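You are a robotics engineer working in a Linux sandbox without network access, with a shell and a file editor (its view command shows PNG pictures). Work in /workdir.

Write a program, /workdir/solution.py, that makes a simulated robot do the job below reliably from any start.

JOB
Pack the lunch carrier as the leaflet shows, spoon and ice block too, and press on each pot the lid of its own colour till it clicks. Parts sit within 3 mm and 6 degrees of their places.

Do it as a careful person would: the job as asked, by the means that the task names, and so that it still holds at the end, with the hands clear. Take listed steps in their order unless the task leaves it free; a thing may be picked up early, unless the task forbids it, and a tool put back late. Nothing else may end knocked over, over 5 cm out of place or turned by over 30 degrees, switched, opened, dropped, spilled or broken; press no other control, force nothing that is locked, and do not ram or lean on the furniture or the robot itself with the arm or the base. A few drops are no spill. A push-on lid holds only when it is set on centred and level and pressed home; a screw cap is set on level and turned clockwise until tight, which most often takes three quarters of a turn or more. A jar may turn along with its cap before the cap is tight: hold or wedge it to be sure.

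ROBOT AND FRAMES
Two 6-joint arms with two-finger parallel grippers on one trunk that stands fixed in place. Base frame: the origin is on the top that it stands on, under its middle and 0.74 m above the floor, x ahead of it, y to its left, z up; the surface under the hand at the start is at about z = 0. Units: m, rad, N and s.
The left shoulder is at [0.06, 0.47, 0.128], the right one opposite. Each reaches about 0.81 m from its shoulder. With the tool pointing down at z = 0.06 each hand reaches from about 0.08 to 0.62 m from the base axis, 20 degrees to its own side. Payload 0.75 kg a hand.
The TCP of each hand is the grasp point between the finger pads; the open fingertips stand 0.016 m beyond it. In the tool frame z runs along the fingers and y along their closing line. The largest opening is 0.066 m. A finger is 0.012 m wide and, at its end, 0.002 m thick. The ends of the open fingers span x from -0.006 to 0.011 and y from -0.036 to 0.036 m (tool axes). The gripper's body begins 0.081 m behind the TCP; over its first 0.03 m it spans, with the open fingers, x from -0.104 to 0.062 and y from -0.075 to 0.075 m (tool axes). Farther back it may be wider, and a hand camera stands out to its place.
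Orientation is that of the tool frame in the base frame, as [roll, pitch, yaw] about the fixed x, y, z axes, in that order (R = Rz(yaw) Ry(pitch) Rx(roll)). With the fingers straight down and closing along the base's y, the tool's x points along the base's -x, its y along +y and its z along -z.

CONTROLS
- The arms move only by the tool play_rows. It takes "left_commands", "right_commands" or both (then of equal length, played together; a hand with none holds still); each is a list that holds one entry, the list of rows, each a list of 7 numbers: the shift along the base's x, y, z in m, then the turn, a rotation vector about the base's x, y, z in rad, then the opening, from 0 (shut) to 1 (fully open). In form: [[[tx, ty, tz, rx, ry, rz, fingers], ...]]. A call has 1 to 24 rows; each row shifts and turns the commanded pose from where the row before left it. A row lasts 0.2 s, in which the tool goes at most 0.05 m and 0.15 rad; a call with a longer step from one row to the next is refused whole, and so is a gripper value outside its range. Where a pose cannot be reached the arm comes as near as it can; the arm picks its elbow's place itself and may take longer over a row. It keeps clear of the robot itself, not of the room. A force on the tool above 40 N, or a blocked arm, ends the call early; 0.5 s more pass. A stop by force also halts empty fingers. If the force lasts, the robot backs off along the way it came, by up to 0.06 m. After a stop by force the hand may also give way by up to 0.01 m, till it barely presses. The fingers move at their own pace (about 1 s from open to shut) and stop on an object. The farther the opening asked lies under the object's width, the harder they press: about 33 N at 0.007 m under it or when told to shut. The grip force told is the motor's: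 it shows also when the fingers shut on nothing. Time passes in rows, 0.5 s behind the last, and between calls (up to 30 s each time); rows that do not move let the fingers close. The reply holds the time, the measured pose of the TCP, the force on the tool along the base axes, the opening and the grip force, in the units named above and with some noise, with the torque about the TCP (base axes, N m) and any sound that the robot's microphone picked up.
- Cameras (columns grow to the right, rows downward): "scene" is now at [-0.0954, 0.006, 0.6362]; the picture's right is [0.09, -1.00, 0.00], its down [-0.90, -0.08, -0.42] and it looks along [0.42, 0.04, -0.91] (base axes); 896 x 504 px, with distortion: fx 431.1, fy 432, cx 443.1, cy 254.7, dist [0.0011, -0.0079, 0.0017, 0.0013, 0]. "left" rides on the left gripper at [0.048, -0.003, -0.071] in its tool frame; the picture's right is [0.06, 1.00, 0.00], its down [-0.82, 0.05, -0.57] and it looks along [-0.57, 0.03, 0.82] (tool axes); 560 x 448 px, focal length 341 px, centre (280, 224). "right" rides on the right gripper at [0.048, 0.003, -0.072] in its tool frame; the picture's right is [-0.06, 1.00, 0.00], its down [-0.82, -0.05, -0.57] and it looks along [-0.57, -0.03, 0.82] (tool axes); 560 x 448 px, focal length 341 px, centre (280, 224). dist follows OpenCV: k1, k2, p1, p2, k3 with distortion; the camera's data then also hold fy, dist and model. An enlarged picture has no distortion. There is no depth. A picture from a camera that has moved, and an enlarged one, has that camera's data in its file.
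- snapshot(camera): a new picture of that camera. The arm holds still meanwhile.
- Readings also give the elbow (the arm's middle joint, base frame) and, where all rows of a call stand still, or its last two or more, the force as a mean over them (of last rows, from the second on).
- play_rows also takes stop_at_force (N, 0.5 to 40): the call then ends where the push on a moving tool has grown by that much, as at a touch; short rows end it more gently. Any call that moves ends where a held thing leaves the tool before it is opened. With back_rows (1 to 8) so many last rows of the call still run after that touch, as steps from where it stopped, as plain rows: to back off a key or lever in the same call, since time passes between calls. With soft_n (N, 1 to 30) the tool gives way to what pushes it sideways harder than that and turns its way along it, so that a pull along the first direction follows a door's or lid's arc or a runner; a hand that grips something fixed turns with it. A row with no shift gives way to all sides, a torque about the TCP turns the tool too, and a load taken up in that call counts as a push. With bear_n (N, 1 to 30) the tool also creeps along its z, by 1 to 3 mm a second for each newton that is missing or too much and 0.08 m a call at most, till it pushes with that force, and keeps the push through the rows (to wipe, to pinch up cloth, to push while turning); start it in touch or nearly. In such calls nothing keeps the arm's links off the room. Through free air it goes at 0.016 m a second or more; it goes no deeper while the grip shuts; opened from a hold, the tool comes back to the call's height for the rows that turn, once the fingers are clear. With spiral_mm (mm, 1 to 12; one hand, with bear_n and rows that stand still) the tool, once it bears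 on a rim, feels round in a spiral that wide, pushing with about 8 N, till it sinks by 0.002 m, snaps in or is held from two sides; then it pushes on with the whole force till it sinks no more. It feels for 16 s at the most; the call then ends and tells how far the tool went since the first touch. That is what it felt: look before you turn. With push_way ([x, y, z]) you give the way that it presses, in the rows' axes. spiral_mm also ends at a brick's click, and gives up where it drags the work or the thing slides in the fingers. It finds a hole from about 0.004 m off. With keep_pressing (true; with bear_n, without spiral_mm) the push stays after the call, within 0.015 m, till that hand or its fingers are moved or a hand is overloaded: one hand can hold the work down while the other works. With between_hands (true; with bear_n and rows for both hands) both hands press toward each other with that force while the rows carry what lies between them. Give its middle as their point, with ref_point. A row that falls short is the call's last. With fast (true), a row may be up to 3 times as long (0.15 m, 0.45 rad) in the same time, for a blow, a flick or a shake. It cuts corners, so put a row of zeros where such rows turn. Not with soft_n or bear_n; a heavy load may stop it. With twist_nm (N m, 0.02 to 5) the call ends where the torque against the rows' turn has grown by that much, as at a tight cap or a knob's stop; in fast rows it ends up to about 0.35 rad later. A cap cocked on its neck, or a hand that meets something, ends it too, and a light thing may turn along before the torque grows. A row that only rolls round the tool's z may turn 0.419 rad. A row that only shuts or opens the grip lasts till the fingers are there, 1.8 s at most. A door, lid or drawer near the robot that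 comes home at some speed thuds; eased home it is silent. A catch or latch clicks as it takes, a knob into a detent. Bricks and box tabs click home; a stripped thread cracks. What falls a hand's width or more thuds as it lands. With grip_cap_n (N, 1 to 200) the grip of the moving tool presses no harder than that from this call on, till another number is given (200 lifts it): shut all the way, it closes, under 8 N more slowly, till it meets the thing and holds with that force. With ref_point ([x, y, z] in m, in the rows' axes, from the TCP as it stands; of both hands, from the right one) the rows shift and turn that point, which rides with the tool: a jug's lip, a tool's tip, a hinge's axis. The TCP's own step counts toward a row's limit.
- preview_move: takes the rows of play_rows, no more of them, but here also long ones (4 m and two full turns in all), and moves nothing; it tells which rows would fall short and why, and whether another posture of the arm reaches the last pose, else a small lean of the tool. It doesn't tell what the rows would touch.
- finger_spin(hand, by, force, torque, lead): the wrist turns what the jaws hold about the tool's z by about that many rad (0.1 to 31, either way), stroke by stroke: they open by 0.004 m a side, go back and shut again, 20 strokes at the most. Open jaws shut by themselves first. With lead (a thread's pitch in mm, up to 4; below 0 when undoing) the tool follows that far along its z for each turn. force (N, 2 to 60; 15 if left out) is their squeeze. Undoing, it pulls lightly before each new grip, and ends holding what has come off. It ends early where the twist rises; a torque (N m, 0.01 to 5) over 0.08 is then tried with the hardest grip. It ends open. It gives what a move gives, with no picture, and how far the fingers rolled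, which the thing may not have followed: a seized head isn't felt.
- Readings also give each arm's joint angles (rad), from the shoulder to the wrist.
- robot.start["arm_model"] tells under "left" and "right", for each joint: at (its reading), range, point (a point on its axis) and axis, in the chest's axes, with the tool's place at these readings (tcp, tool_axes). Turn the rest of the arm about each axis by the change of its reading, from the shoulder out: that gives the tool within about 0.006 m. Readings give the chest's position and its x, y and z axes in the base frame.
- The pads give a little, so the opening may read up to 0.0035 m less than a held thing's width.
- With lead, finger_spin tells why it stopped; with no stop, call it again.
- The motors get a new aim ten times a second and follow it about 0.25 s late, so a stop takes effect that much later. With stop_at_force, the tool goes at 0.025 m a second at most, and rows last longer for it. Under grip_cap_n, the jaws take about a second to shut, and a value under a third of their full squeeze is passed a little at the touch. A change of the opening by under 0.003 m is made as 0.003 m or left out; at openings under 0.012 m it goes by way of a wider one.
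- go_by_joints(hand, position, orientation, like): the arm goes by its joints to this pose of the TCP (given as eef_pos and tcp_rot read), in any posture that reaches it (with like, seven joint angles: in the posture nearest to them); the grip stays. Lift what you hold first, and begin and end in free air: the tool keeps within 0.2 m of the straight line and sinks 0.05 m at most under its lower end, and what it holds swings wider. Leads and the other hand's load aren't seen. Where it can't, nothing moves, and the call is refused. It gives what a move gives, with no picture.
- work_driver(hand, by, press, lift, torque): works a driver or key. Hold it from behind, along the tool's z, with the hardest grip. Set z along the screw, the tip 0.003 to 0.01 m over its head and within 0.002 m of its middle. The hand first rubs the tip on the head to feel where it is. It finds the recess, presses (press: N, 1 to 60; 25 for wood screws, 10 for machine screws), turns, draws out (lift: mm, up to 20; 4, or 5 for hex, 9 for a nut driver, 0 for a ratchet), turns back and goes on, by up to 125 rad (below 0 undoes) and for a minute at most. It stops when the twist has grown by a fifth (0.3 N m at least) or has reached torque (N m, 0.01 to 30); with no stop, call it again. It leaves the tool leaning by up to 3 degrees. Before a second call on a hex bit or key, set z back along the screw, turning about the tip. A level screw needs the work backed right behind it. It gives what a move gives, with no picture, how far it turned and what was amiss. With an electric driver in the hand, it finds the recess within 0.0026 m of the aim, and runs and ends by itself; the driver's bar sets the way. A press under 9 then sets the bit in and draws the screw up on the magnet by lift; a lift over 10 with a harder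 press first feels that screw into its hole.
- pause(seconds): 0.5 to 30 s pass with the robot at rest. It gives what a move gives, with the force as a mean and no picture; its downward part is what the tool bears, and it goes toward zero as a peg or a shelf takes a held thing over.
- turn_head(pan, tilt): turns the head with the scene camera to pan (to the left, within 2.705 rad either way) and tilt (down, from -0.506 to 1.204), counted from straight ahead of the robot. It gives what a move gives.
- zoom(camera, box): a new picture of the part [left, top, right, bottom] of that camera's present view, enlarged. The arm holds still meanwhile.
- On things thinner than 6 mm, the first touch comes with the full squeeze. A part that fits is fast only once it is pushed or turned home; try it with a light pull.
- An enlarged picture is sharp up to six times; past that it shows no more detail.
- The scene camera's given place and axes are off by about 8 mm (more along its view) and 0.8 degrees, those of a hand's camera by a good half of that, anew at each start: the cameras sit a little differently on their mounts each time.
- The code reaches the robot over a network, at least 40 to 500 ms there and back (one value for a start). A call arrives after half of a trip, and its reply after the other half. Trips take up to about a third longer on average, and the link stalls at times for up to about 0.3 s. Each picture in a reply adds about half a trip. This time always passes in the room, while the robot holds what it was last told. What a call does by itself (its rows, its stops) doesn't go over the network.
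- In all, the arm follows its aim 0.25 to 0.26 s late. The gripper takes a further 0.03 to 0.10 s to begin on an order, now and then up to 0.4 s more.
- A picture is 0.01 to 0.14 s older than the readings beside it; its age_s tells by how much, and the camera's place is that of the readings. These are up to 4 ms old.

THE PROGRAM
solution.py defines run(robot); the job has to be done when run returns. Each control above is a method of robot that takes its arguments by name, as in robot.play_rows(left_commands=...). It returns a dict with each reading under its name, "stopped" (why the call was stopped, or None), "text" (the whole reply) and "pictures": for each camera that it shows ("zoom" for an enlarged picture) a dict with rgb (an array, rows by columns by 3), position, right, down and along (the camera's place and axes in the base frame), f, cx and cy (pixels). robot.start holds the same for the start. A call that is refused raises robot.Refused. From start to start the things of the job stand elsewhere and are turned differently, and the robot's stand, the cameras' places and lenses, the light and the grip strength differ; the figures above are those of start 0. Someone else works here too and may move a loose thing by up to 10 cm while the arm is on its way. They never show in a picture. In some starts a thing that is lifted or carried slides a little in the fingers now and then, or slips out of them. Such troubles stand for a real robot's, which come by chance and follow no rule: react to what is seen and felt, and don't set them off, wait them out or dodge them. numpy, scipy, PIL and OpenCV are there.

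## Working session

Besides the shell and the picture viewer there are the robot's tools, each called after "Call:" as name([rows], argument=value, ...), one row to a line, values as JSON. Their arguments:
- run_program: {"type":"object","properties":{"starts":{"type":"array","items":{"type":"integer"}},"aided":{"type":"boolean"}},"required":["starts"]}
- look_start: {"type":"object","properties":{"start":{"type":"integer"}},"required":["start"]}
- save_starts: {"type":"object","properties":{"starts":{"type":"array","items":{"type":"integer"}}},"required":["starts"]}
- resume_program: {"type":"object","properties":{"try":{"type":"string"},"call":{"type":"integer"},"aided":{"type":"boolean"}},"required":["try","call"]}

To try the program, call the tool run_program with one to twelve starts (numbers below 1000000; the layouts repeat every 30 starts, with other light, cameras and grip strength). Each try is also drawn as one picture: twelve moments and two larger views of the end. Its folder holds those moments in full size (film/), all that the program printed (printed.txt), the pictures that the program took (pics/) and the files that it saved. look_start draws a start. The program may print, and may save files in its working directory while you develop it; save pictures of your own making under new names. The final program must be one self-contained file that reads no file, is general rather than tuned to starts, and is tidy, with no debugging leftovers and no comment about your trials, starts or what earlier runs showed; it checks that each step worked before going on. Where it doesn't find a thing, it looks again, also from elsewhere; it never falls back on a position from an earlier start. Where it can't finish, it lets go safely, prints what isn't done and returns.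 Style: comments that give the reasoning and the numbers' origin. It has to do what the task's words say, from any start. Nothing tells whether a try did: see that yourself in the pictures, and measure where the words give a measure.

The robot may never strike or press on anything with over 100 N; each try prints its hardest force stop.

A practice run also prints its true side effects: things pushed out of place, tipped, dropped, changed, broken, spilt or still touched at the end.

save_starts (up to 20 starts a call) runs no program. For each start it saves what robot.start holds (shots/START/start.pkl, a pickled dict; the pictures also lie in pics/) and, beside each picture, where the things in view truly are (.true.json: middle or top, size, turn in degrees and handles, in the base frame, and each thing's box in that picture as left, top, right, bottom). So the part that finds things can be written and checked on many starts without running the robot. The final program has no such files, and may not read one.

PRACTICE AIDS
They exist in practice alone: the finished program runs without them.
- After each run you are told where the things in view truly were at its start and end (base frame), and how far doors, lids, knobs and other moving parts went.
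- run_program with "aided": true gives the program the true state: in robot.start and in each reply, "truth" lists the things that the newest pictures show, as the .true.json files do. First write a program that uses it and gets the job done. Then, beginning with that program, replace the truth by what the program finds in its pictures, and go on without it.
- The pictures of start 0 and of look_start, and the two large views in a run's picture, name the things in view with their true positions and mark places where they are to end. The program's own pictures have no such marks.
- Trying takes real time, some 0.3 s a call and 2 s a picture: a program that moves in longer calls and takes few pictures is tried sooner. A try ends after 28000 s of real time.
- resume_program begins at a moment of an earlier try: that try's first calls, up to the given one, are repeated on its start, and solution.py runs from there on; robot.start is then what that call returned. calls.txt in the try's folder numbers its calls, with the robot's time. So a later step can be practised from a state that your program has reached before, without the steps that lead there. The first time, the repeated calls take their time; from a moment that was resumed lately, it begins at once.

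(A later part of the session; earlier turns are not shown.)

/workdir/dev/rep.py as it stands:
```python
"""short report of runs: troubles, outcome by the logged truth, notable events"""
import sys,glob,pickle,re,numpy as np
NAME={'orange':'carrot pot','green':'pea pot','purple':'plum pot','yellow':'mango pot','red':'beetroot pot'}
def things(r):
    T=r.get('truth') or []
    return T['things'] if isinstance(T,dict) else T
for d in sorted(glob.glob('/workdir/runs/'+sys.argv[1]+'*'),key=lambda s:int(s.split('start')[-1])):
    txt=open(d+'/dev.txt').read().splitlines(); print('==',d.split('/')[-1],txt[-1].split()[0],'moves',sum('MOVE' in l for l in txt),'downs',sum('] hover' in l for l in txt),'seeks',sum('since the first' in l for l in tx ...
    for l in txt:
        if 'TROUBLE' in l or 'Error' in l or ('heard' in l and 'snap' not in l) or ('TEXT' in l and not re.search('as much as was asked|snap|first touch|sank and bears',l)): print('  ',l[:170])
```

Call:
run_program(starts=[120,121,122,123,124,125,126,127,128,129,130,131])

```text
start 120: the program ran to its end; ended at 591 s after 374 calls; force stops 0; side effects: none; picture: runs/021_start120/film.png
truly, at the start (base frame, m): lunch carrier middle [0.333, -0.012, 0.014], turned -80.0 degrees; carrot pot middle [0.284, 0.211, 0.022], turned -68.0 degrees; pea pot middle [0.131, 0.332, 0.022], turned 23.0 degrees; plum pot middle [0.108, 0.01, 0.022], turned 127.0 degrees; mango pot middle [0.389, 0.23, 0.022], turned -128.0 degrees; beetroot pot middle [0.209, 0.413, 0.022], turned -162.0 degrees; ice block middle [0.16, 0.128, 0.032], turned -45.0 degrees; feeding spoon middle [0.522, -0.383, 0.006], turned -111.0 degrees; orange pot lid middle [0.229, -0.22, 0.007], turned 150.0 degrees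; green pot lid middle [0.416, -0.209, 0.007], turned 123.0 degrees; purple pot lid middle [0.052, -0.146, 0.007], turned -45.0 degrees; yellow pot lid middle [0.321, -0.266, 0.007], turned 82.0 degrees; red pot lid middle [0.176, -0.329, 0.007], turned 77.0 degrees; leaflet middle [0.582, -0.066, 0.133], turned -90.0 degrees
truly, at the end (base frame, m): lunch carrier middle [0.333, -0.011, 0.014], turned -80.0 degrees; carrot pot middle [0.38, 0.079, 0.032], turned -80.0 degrees; pea pot middle [0.394, 0.0, 0.032], turned -170.0 degrees; plum pot middle [0.406, -0.081, 0.032], turned 100.0 degrees; mango pot middle [0.301, 0.065, 0.032], turned -171.0 degrees; beetroot pot middle [0.314, -0.015, 0.032], turned 10.0 degrees; ice block middle [0.328, -0.093, 0.042], turned -80.0 degrees; feeding spoon middle [0.25, -0.021, 0.024], turned -80.0 degrees; orange pot lid middle [0.38, 0.079, 0.052], turned -170.0 degrees; green pot lid middle [0.394, 0.0, 0.052], turned 100.0 degrees; purple pot lid middle [0.406, -0.081, 0.052], turned -80.0 degrees; yellow pot lid middle [0.301, 0.065, 0.052], turned 100.0 degrees; red pot lid middle [0.314, -0.015, 0.052], turned 10.0 degrees
The carrier is packed.
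real 628 cpu 21 pics 90

start 121: the program ran to its end; ended at 762 s after 393 calls; force stops 0; side effects: none; picture: runs/021_start121/film.png
truly, at the start (base frame, m): lunch carrier middle [0.352, -0.115, 0.014], turned -99.0 degrees; carrot pot middle [0.102, -0.049, 0.022], turned -108.0 degrees; pea pot middle [0.328, 0.194, 0.022], turned 123.0 degrees; plum pot middle [0.31, 0.278, 0.022], turned 163.0 degrees; mango pot middle [0.427, 0.104, 0.022], turned -102.0 degrees; beetroot pot middle [0.496, 0.193, 0.022], turned 73.0 degrees; ice block middle [0.131, 0.027, 0.032], turned -179.0 degrees; feeding spoon middle [0.427, -0.444, 0.006], turned 65.0 degrees; orange pot lid middle [0.091, -0.317, 0.007], turned -43.0 degrees; green pot lid middle [0.138, -0.202, 0.007], turned -156.0 degrees; purple pot lid middle [0.21, -0.478, 0.007], turned -108.0 degrees; yellow pot lid middle [0.313, -0.329, 0.007], turned 27.0 degrees; red pot lid middle [0.415, -0.321, 0.007], turned -109.0 degrees; leaflet middle [0.599, -0.118, 0.133], turned -87.0 degrees
truly, at the end (base frame, m): lunch carrier middle [0.352, -0.115, 0.014], turned -99.0 degrees; carrot pot middle [0.424, -0.046, 0.032], turned 81.0 degrees; pea pot middle [0.413, -0.123, 0.032], turned 81.0 degrees; plum pot middle [0.402, -0.203, 0.032], turned -9.0 degrees; mango pot middle [0.346, -0.033, 0.032], turned 82.0 degrees; beetroot pot middle [0.334, -0.112, 0.032], turned -9.0 degrees; ice block middle [0.321, -0.192, 0.042], turned 82.0 degrees; feeding spoon middle [0.271, -0.097, 0.024], turned -99.0 degrees; orange pot lid middle [0.424, -0.046, 0.052], turned 81.0 degrees; green pot lid middle [0.413, -0.123, 0.052], turned 172.0 degrees; purple pot lid middle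 [0.402, -0.203, 0.052], turned -8.0 degrees; yellow pot lid middle [0.346, -0.033, 0.052], turned 81.0 degrees; red pot lid middle [0.334, -0.112, 0.052], turned -9.0 degrees
The carrier is packed.
real 758 cpu 41 pics 95

start 122: the program ran to its end; ended at 733 s after 388 calls; force stops 0; side effects: none; picture: runs/021_start122/film.png
truly, at the start (base frame, m): lunch carrier middle [0.304, 0.052, 0.014], turned -99.0 degrees; carrot pot middle [0.302, 0.351, 0.022], turned -116.0 degrees; pea pot middle [0.112, 0.039, 0.022], turned -16.0 degrees; plum pot middle [0.119, 0.272, 0.022], turned 113.0 degrees; mango pot middle [0.391, 0.468, 0.022], turned 32.0 degrees; beetroot pot middle [0.316, 0.258, 0.022], turned 53.0 degrees; ice block middle [0.231, 0.44, 0.032], turned -145.0 degrees; feeding spoon middle [0.261, -0.304, 0.006], turned 36.0 degrees; orange pot lid middle [0.253, -0.149, 0.007], turned -14.0 degrees; green pot lid middle [0.116, 0.134, 0.007], turned -102.0 degrees; purple pot lid middle [0.419, -0.226, 0.007], turned -52.0 degrees; yellow pot lid middle [0.066, -0.297, 0.007], turned -111.0 degrees; red pot lid middle [0.108, -0.124, 0.007], turned -61.0 degrees; leaflet middle [0.548, 0.076, 0.133], turned -91.0 degrees
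truly, at the end (base frame, m): lunch carrier middle [0.304, 0.052, 0.014], turned -99.0 degrees; carrot pot middle [0.377, 0.12, 0.032], turned -99.0 degrees; pea pot middle [0.364, 0.042, 0.032], turned -99.0 degrees; plum pot middle [0.352, -0.038, 0.032], turned -100.0 degrees; mango pot middle [0.298, 0.133, 0.032], turned -99.0 degrees; beetroot pot middle [0.285, 0.054, 0.032], turned -9.0 degrees; ice block middle [0.273, -0.024, 0.042], turned 81.0 degrees; feeding spoon middle [0.223, 0.072, 0.024], turned -99.0 degrees; orange pot lid middle [0.377, 0.12, 0.052], turned -9.0 degrees; green pot lid middle [0.364, 0.042, 0.052], turned -99.0 degrees; purple pot lid middle [0.352, -0.038, 0.052], turned 80.0 degrees; yellow pot lid middle [0.298, 0.133, 0.052], turned 81.0 degrees; red pot lid middle [0.285, 0.054, 0.052], turned -99.0 degrees
the green pot has moved
The carrier is packed.
real 759 cpu 46 pics 94

start 123: the program ran to its end; ended at 831 s after 408 calls; force stops 0; side effects: none; picture: runs/021_start123/film.png
truly, at the start (base frame, m): lunch carrier middle [0.306, -0.1, 0.014], turned -90.0 degrees; carrot pot middle [0.308, 0.126, 0.022], turned -113.0 degrees; pea pot middle [0.311, 0.226, 0.022], turned -146.0 degrees; plum pot middle [0.104, 0.093, 0.022], turned -121.0 degrees; mango pot middle [0.396, 0.281, 0.022], turned 120.0 degrees; beetroot pot middle [0.111, -0.152, 0.022], turned 138.0 degrees; ice block middle [0.173, 0.285, 0.032], turned 33.0 degrees; feeding spoon middle [0.394, -0.549, 0.006], turned 22.0 degrees; orange pot lid middle [0.326, -0.325, 0.007], turned 100.0 degrees; green pot lid middle [0.057, -0.283, 0.007], turned -17.0 degrees; purple pot lid middle [0.167, -0.302, 0.007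], turned -95.0 degrees; yellow pot lid middle [0.235, -0.523, 0.007], turned 105.0 degrees; red pot lid middle [0.479, -0.387, 0.007], turned -67.0 degrees; leaflet middle [0.524, -0.098, 0.133], turned -90.0 degrees
truly, at the end (base frame, m): lunch carrier middle [0.307, -0.099, 0.014], turned -90.0 degrees; carrot pot middle [0.369, -0.018, 0.032], turned 0.0 degrees; pea pot middle [0.367, -0.1, 0.032], turned -180.0 degrees; plum pot middle [0.369, -0.178, 0.032], turned 180.0 degrees; mango pot middle [0.289, -0.018, 0.032], turned 90.0 degrees; beetroot pot middle [0.289, -0.098, 0.032], turned -180.0 degrees; ice block middle [0.287, -0.179, 0.042], turned -90.0 degrees; feeding spoon middle [0.224, -0.093, 0.024], turned -90.0 degrees; orange pot lid middle [0.369, -0.018, 0.052], turned -180.0 degrees; green pot lid middle [0.367, -0.1, 0.052], turned 0.0 degrees; purple pot lid middle [0.369, -0.178, 0.052], turned 0.0 degrees; yellow pot lid middle [0.289, -0.018, 0.052], turned -180.0 degrees; red pot lid middle [0.289, -0.098, 0.052], turned 90.0 degrees
the green lid is not where it was
The carrier is packed.
real 833 cpu 36 pics 98

start 124: the program ran to its end; ended at 627 s after 334 calls; force stops 0; side effects: none; picture: runs/021_start124/film.png
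truly, at the start (base frame, m): lunch carrier middle [0.239, 0.016, 0.014], turned -95.0 degrees; carrot pot middle [0.309, 0.261, 0.022], turned 28.0 degrees; pea pot middle [0.449, 0.346, 0.022], turned -15.0 degrees; plum pot middle [0.045, 0.101, 0.022], turned 167.0 degrees; mango pot middle [0.069, 0.242, 0.022], turned 104.0 degrees; beetroot pot middle [0.443, 0.067, 0.022], turned -148.0 degrees; ice block middle [0.393, 0.236, 0.032], turned 140.0 degrees; feeding spoon middle [0.542, -0.298, 0.006], turned 10.0 degrees; orange pot lid middle [0.309, -0.187, 0.007], turned 57.0 degrees; green pot lid middle [0.215, -0.171, 0.007], turned 109.0 degrees; purple pot lid middle [0.253, -0.289, 0.007], turned 48.0 degrees; yellow pot lid middle [0.035, -0.191, 0.007], turned -76.0 degrees; red pot lid middle [0.377, -0.282, 0.007], turned -49.0 degrees; leaflet middle [0.601, 0.031, 0.133], turned -92.0 degrees
truly, at the end (base frame, m): lunch carrier middle [0.239, 0.016, 0.014], turned -94.0 degrees; carrot pot middle [0.305, 0.09, 0.032], turned -5.0 degrees; pea pot middle [0.299, 0.011, 0.032], turned -95.0 degrees; plum pot middle [0.294, -0.069, 0.032], turned -95.0 degrees; mango pot middle [0.227, 0.098, 0.032], turned 85.0 degrees; beetroot pot middle [0.219, 0.017, 0.032], turned 175.0 degrees; ice block middle [0.214, -0.062, 0.042], turned 86.0 degrees; feeding spoon middle [0.156, 0.029, 0.024], turned -94.0 degrees; orange pot lid middle [0.305, 0.09, 0.052], turned 85.0 degrees; green pot lid middle [0.299, 0.011, 0.052], turned 175.0 degrees; purple pot lid middle [0.294, -0.069, 0.052], turned 85.0 degrees; yellow pot lid middle [0.227, 0.098, 0.052], turned -95.0 degrees; red pot lid middle [0.219, 0.017, 0.052], turned -5.0 degrees
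the pink spoon has moved
The carrier is packed.
real 672 cpu 34 pics 84

start 125: the program ran to its end; ended at 613 s after 382 calls; force stops 0; side effects: none; picture: runs/021_start125/film.png
truly, at the start (base frame, m): lunch carrier middle [0.306, 0.0, 0.014], turned -90.0 degrees; carrot pot middle [0.091, 0.288, 0.022], turned -121.0 degrees; pea pot middle [0.369, 0.419, 0.022], turned 115.0 degrees; plum pot middle [0.313, 0.176, 0.022], turned 161.0 degrees; mango pot middle [0.411, 0.302, 0.022], turned 39.0 degrees; beetroot pot middle [0.177, 0.372, 0.022], turned 148.0 degrees; ice block middle [0.453, 0.157, 0.032], turned -123.0 degrees; feeding spoon middle [0.42, -0.396, 0.006], turned -126.0 degrees; orange pot lid middle [0.268, -0.194, 0.007], turned 100.0 degrees; green pot lid middle [0.391, -0.249, 0.007], turned 42.0 degrees; purple pot lid middle [0.309, -0.342, 0.007], turned 180.0 degrees; yellow pot lid middle [0.143, -0.163, 0.007], turned -73.0 degrees; red pot lid middle [0.046, -0.328, 0.007], turned -76.0 degrees; leaflet middle [0.6, -0.052, 0.133], turned -91.0 degrees
truly, at the end (base frame, m): lunch carrier middle [0.306, 0.0, 0.014], turned -90.0 degrees; carrot pot middle [0.367, 0.081, 0.032], turned -180.0 degrees; pea pot middle [0.367, 0.001, 0.032], turned 0.0 degrees; plum pot middle [0.368, -0.08, 0.032], turned 0.0 degrees; mango pot middle [0.289, 0.079, 0.032], turned 0.0 degrees; beetroot pot middle [0.287, 0.0, 0.032], turned 180.0 degrees; ice block middle [0.288, -0.081, 0.042], turned -90.0 degrees; feeding spoon middle [0.224, 0.008, 0.024], turned -90.0 degrees; orange pot lid middle [0.367, 0.081, 0.052], turned 90.0 degrees; green pot lid middle [0.367, 0.001, 0.052], turned 90.0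 degrees; purple pot lid middle [0.368, -0.08, 0.052], turned -90.0 degrees; yellow pot lid middle [0.289, 0.079, 0.052], turned -90.0 degrees; red pot lid middle [0.287, 0.0, 0.052], turned 180.0 degrees
the orange pot has moved
stopped in row 11 (left hand): the held thing left the tool; the commanded pose is now the measured one
The carrier is packed.
real 652 cpu 18 pics 91

start 126: the program ran to its end; ended at 1862 s after 823 calls; force stops 0; side effects: none; picture: runs/021_start126/film.png
truly, at the start (base frame, m): lunch carrier middle [0.349, 0.028, 0.014], turned 78.0 degrees; carrot pot middle [0.222, 0.243, 0.022], turned -51.0 degrees; pea pot middle [0.056, 0.116, 0.022], turned 31.0 degrees; plum pot middle [0.384, 0.3, 0.022], turned -81.0 degrees; mango pot middle [0.134, -0.009, 0.022], turned -50.0 degrees; beetroot pot middle [0.536, 0.293, 0.022], turned -15.0 degrees; ice block middle [0.197, 0.409, 0.032], turned 85.0 degrees; feeding spoon middle [0.441, -0.327, 0.006], turned 118.0 degrees; orange pot lid middle [0.308, -0.181, 0.007], turned 54.0 degrees; green pot lid middle [0.126, -0.201, 0.007], turned 5.0 degrees; purple pot lid middle [0.322, -0.289, 0.007], turned -88.0 degrees; yellow pot lid middle [0.249, -0.376, 0.007], turned -153.0 degrees; red pot lid middle [0.149, -0.1, 0.007], turned -136.0 degrees; leaflet middle [0.609, 0.007, 0.133], turned -89.0 degrees
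truly, at the end (base frame, m): 
stopped in row 7 (left hand): the held thing left the tool; the commanded pose is now the measured one
stopped in row 7 (right hand): the held thing left the tool; the commanded pose is now the measured one
the yellow pot does not go in
the yellow pot does not go in
stopped in row 9 (right hand): the held thing left the tool; the commanded pose is now the measured one
the yellow pot does not go in
the yellow pot does not go in
the yellow pot does not go in
the yellow pot does not go in
stopped in row 3 (right hand): the held thing left the tool; the commanded pose is now the measured one
the green lid has moved
the green lid is not where it was
the green lid is not where it was
the green lid has moved
no arm has room to move the lid
the green lid is not where it was
Not done: yellow pot, green lid, yellow lid
real 1913 cpu 130 pics 193

start 127: the program ran to its end; ended at 567 s after 356 calls; force stops 0; side effects: none; picture: runs/021_start127/film.png
truly, at the start (base frame, m): lunch carrier middle [0.336, -0.005, 0.014], turned 103.0 degrees; carrot pot middle [0.077, 0.275, 0.022], turned -82.0 degrees; pea pot middle [0.21, 0.36, 0.022], turned -158.0 degrees; plum pot middle [0.367, 0.324, 0.022], turned 176.0 degrees; mango pot middle [0.288, 0.328, 0.022], turned 3.0 degrees; beetroot pot middle [0.564, 0.289, 0.022], turned -169.0 degrees; ice block middle [0.16, 0.046, 0.032], turned 92.0 degrees; feeding spoon middle [0.303, -0.452, 0.006], turned -51.0 degrees; orange pot lid middle [0.523, -0.353, 0.007], turned 65.0 degrees; green pot lid middle [0.111, -0.171, 0.007], turned 57.0 degrees; purple pot lid middle [0.143, -0.274, 0.007], turned 47.0 degrees; yellow pot lid middle [0.249, -0.293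, 0.007], turned 178.0 degrees; red pot lid middle [0.093, -0.024, 0.007], turned -89.0 degrees; leaflet middle [0.585, -0.025, 0.133], turned -89.0 degrees
truly, at the end (base frame, m): lunch carrier middle [0.336, -0.004, 0.014], turned 102.0 degrees; carrot pot middle [0.293, -0.096, 0.032], turned 12.0 degrees; pea pot middle [0.277, -0.017, 0.032], turned 102.0 degrees; plum pot middle [0.259, 0.061, 0.032], turned 102.0 degrees; mango pot middle [0.372, -0.078, 0.032], turned 102.0 degrees; beetroot pot middle [0.355, 0.001, 0.032], turned 102.0 degrees; ice block middle [0.336, 0.078, 0.042], turned 102.0 degrees; feeding spoon middle [0.418, 0.006, 0.024], turned 103.0 degrees; orange pot lid middle [0.293, -0.096, 0.052], turned 102.0 degrees; green pot lid middle [0.277, -0.017, 0.052], turned 102.0 degrees; purple pot lid middle [0.259, 0.061, 0.052], turned -78.0 degrees; yellow pot lid middle [0.372, -0.078, 0.052], turned 102.0 degrees; red pot lid middle [0.355, 0.001, 0.052], turned -78.0 degrees
stopped in row 8 (left hand): the held thing left the tool; the commanded pose is now the measured one
The carrier is packed.
real 596 cpu 31 pics 89

start 128: the program ran to its end; ended at 751 s after 432 calls; force stops 1, the hardest at 44 N; side effects: none; picture: runs/021_start128/film.png
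truly, at the start (base frame, m): lunch carrier middle [0.327, 0.023, 0.014], turned -89.0 degrees; carrot pot middle [0.275, 0.34, 0.022], turned 61.0 degrees; pea pot middle [0.045, 0.288, 0.022], turned 3.0 degrees; plum pot middle [0.151, -0.073, 0.022], turned 86.0 degrees; mango pot middle [0.352, 0.242, 0.022], turned 121.0 degrees; beetroot pot middle [0.449, 0.255, 0.022], turned -2.0 degrees; ice block middle [0.598, 0.32, 0.032], turned 51.0 degrees; feeding spoon middle [0.5, -0.425, 0.006], turned 86.0 degrees; orange pot lid middle [0.372, -0.282, 0.007], turned -107.0 degrees; green pot lid middle [0.234, -0.236, 0.007], turned 79.0 degrees; purple pot lid middle [0.346, -0.386, 0.007], turned -125.0 degrees; yellow pot lid middle [0.211, -0.399, 0.007], turned 44.0 degrees; red pot lid middle [0.346, -0.159, 0.007], turned 8.0 degrees; leaflet middle [0.586, -0.061, 0.133], turned -82.0 degrees
truly, at the end (base frame, m): lunch carrier middle [0.328, 0.025, 0.014], turned -90.0 degrees; carrot pot middle [0.389, 0.105, 0.032], turned 0.0 degrees; pea pot middle [0.39, 0.025, 0.032], turned -90.0 degrees; plum pot middle [0.39, -0.055, 0.032], turned 90.0 degrees; mango pot middle [0.31, 0.104, 0.032], turned 90.0 degrees; beetroot pot middle [0.31, 0.026, 0.032], turned -90.0 degrees; ice block middle [0.31, -0.054, 0.042], turned -90.0 degrees; feeding spoon middle [0.245, 0.032, 0.024], turned -89.0 degrees; orange pot lid middle [0.389, 0.105, 0.052], turned -90.0 degrees; green pot lid middle [0.39, 0.025, 0.052], turned 90.0 degrees; purple pot lid middle [0.39, -0.055, 0.052], turned -89.0 degrees; yellow pot lid middle [0.31, 0.104, 0.052], turned -90.0 degrees; red pot lid middle [0.31, 0.026, 0.052], turned 0.0 degrees
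stopped in row 9 (left hand): the held thing left the tool; the commanded pose is now the measured one
The carrier is packed.
real 788 cpu 29 pics 95

start 129: the program ran to its end; ended at 539 s after 358 calls; force stops 0; side effects: none; picture: runs/021_start129/film.png
truly, at the start (base frame, m): lunch carrier middle [0.258, -0.041, 0.014], turned -94.0 degrees; carrot pot middle [0.199, 0.196, 0.022], turned 87.0 degrees; pea pot middle [0.365, 0.322, 0.022], turned -43.0 degrees; plum pot middle [0.056, 0.108, 0.022], turned 130.0 degrees; mango pot middle [0.473, 0.313, 0.022], turned 171.0 degrees; beetroot pot middle [0.073, 0.269, 0.022], turned -170.0 degrees; ice block middle [0.27, 0.138, 0.032], turned 131.0 degrees; feeding spoon middle [0.342, -0.443, 0.006], turned 11.0 degrees; orange pot lid middle [0.228, -0.229, 0.007], turned -126.0 degrees; green pot lid middle [0.069, -0.092, 0.007], turned 52.0 degrees; purple pot lid middle [0.328, -0.283, 0.007], turned -158.0 degrees; yellow pot lid middle [0.178, -0.316, 0.007], turned -10.0 degrees; red pot lid middle [0.512, -0.324, 0.007], turned 98.0 degrees; leaflet middle [0.502, -0.044, 0.133], turned -93.0 degrees
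truly, at the end (base frame, m): lunch carrier middle [0.258, -0.04, 0.014], turned -94.0 degrees; carrot pot middle [0.325, 0.036, 0.032], turned 86.0 degrees; pea pot middle [0.32, -0.043, 0.032], turned -94.0 degrees; plum pot middle [0.313, -0.125, 0.032], turned 176.0 degrees; mango pot middle [0.244, 0.041, 0.032], turned 86.0 degrees; beetroot pot middle [0.239, -0.038, 0.032], turned 176.0 degrees; ice block middle [0.235, -0.119, 0.042], turned -94.0 degrees; feeding spoon middle [0.175, -0.027, 0.024], turned -94.0 degrees; orange pot lid middle [0.325, 0.036, 0.052], turned -94.0 degrees; green pot lid middle [0.32, -0.043, 0.052], turned 176.0 degrees; purple pot lid middle [0.313, -0.125, 0.052], turned 176.0 degrees; yellow pot lid middle [0.244, 0.041, 0.052], turned 86.0 degrees; red pot lid middle [0.239, -0.038, 0.052], turned -94.0 degrees
the red pot has moved
The carrier is packed.
real 578 cpu 16 pics 84

start 130: the program ran to its end; ended at 970 s after 474 calls; force stops 0; side effects: none; picture: runs/021_start130/film.png
truly, at the start (base frame, m): lunch carrier middle [0.229, -0.135, 0.014], turned -107.0 degrees; carrot pot middle [0.046, 0.145, 0.022], turned 145.0 degrees; pea pot middle [0.403, 0.299, 0.022], turned -163.0 degrees; plum pot middle [0.286, 0.139, 0.022], turned -31.0 degrees; mango pot middle [0.131, 0.277, 0.022], turned 17.0 degrees; beetroot pot middle [0.41, 0.128, 0.022], turned -44.0 degrees; ice block middle [0.22, 0.256, 0.032], turned -90.0 degrees; feeding spoon middle [0.346, -0.464, 0.006], turned -74.0 degrees; orange pot lid middle [0.185, -0.363, 0.007], turned -123.0 degrees; green pot lid middle [0.194, -0.463, 0.007], turned 180.0 degrees; purple pot lid middle [0.543, -0.33,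 0.007], turned 18.0 degrees; yellow pot lid middle [0.276, -0.346, 0.007], turned -176.0 degrees; red pot lid middle [0.446, -0.317, 0.007], turned -28.0 degrees; leaflet middle [0.597, -0.017, 0.133], turned -85.0 degrees
truly, at the end (base frame, m): lunch carrier middle [0.23, -0.134, 0.014], turned -107.0 degrees; carrot pot middle [0.311, -0.076, 0.032], turned -107.0 degrees; pea pot middle [0.287, -0.153, 0.032], turned 163.0 degrees; plum pot middle [0.265, -0.229, 0.032], turned -107.0 degrees; mango pot middle [0.236, -0.053, 0.032], turned 73.0 degrees; beetroot pot middle [0.212, -0.129, 0.032], turned -108.0 degrees; ice block middle [0.187, -0.205, 0.042], turned -108.0 degrees; feeding spoon middle [0.153, -0.104, 0.024], turned -107.0 degrees; orange pot lid middle [0.311, -0.076, 0.052], turned -107.0 degrees; green pot lid middle [0.287, -0.153, 0.052], turned -107.0 degrees; purple pot lid middle [0.265, -0.229, 0.052], turned 162.0 degrees; yellow pot lid middle [0.236, -0.053, 0.052], turned -107.0 degrees; red pot lid middle [0.212, -0.129, 0.052], turned -18.0 degrees
stopped in row 8 (left hand): the held thing left the tool; the commanded pose is now the measured one
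the green lid is not seen in the fingers
The carrier is packed.
real 967 cpu 66 pics 111

start 131: the program ran to its end; ended at 797 s after 408 calls; force stops 0; side effects: none; picture: runs/021_start131/film.png
truly, at the start (base frame, m): lunch carrier middle [0.351, -0.004, 0.014], turned -93.0 degrees; carrot pot middle [0.388, 0.202, 0.022], turned 159.0 degrees; pea pot middle [0.146, 0.335, 0.022], turned -50.0 degrees; plum pot middle [0.252, 0.271, 0.022], turned 83.0 degrees; mango pot middle [0.261, 0.416, 0.022], turned 105.0 degrees; beetroot pot middle [0.523, 0.352, 0.022], turned 87.0 degrees; ice block middle [0.213, 0.198, 0.032], turned -66.0 degrees; feeding spoon middle [0.369, -0.432, 0.006], turned 98.0 degrees; orange pot lid middle [0.289, -0.196, 0.007], turned -73.0 degrees; green pot lid middle [0.191, -0.061, 0.007], turned 18.0 degrees; purple pot lid middle [0.317, -0.302, 0.007], turned 9.0 degrees; yellow pot lid middle [0.181, -0.26, 0.007], turned -77.0 degrees; red pot lid middle [0.418, -0.271, 0.007], turned -152.0 degrees; leaflet middle [0.597, -0.001, 0.133], turned -93.0 degrees
truly, at the end (base frame, m): lunch carrier middle [0.352, -0.003, 0.014], turned -93.0 degrees; carrot pot middle [0.418, 0.073, 0.032], turned 87.0 degrees; pea pot middle [0.413, -0.005, 0.032], turned 177.0 degrees; plum pot middle [0.407, -0.087, 0.032], turned -3.0 degrees; mango pot middle [0.336, 0.077, 0.032], turned -3.0 degrees; beetroot pot middle [0.332, -0.003, 0.032], turned -3.0 degrees; ice block middle [0.328, -0.081, 0.042], turned 87.0 degrees; feeding spoon middle [0.269, 0.011, 0.024], turned -93.0 degrees; orange pot lid middle [0.418, 0.073, 0.052], turned 87.0 degrees; green pot lid middle [0.413,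 -0.005, 0.052], turned -3.0 degrees; purple pot lid middle [0.407, -0.087, 0.052], turned 87.0 degrees; yellow pot lid middle [0.336, 0.077, 0.052], turned 87.0 degrees; red pot lid middle [0.332, -0.003, 0.052], turned -93.0 degrees
stopped in row 10 (left hand): the held thing left the tool; the commanded pose is now the measured one
The carrier is packed.
real 802 cpu 32 pics 94
```

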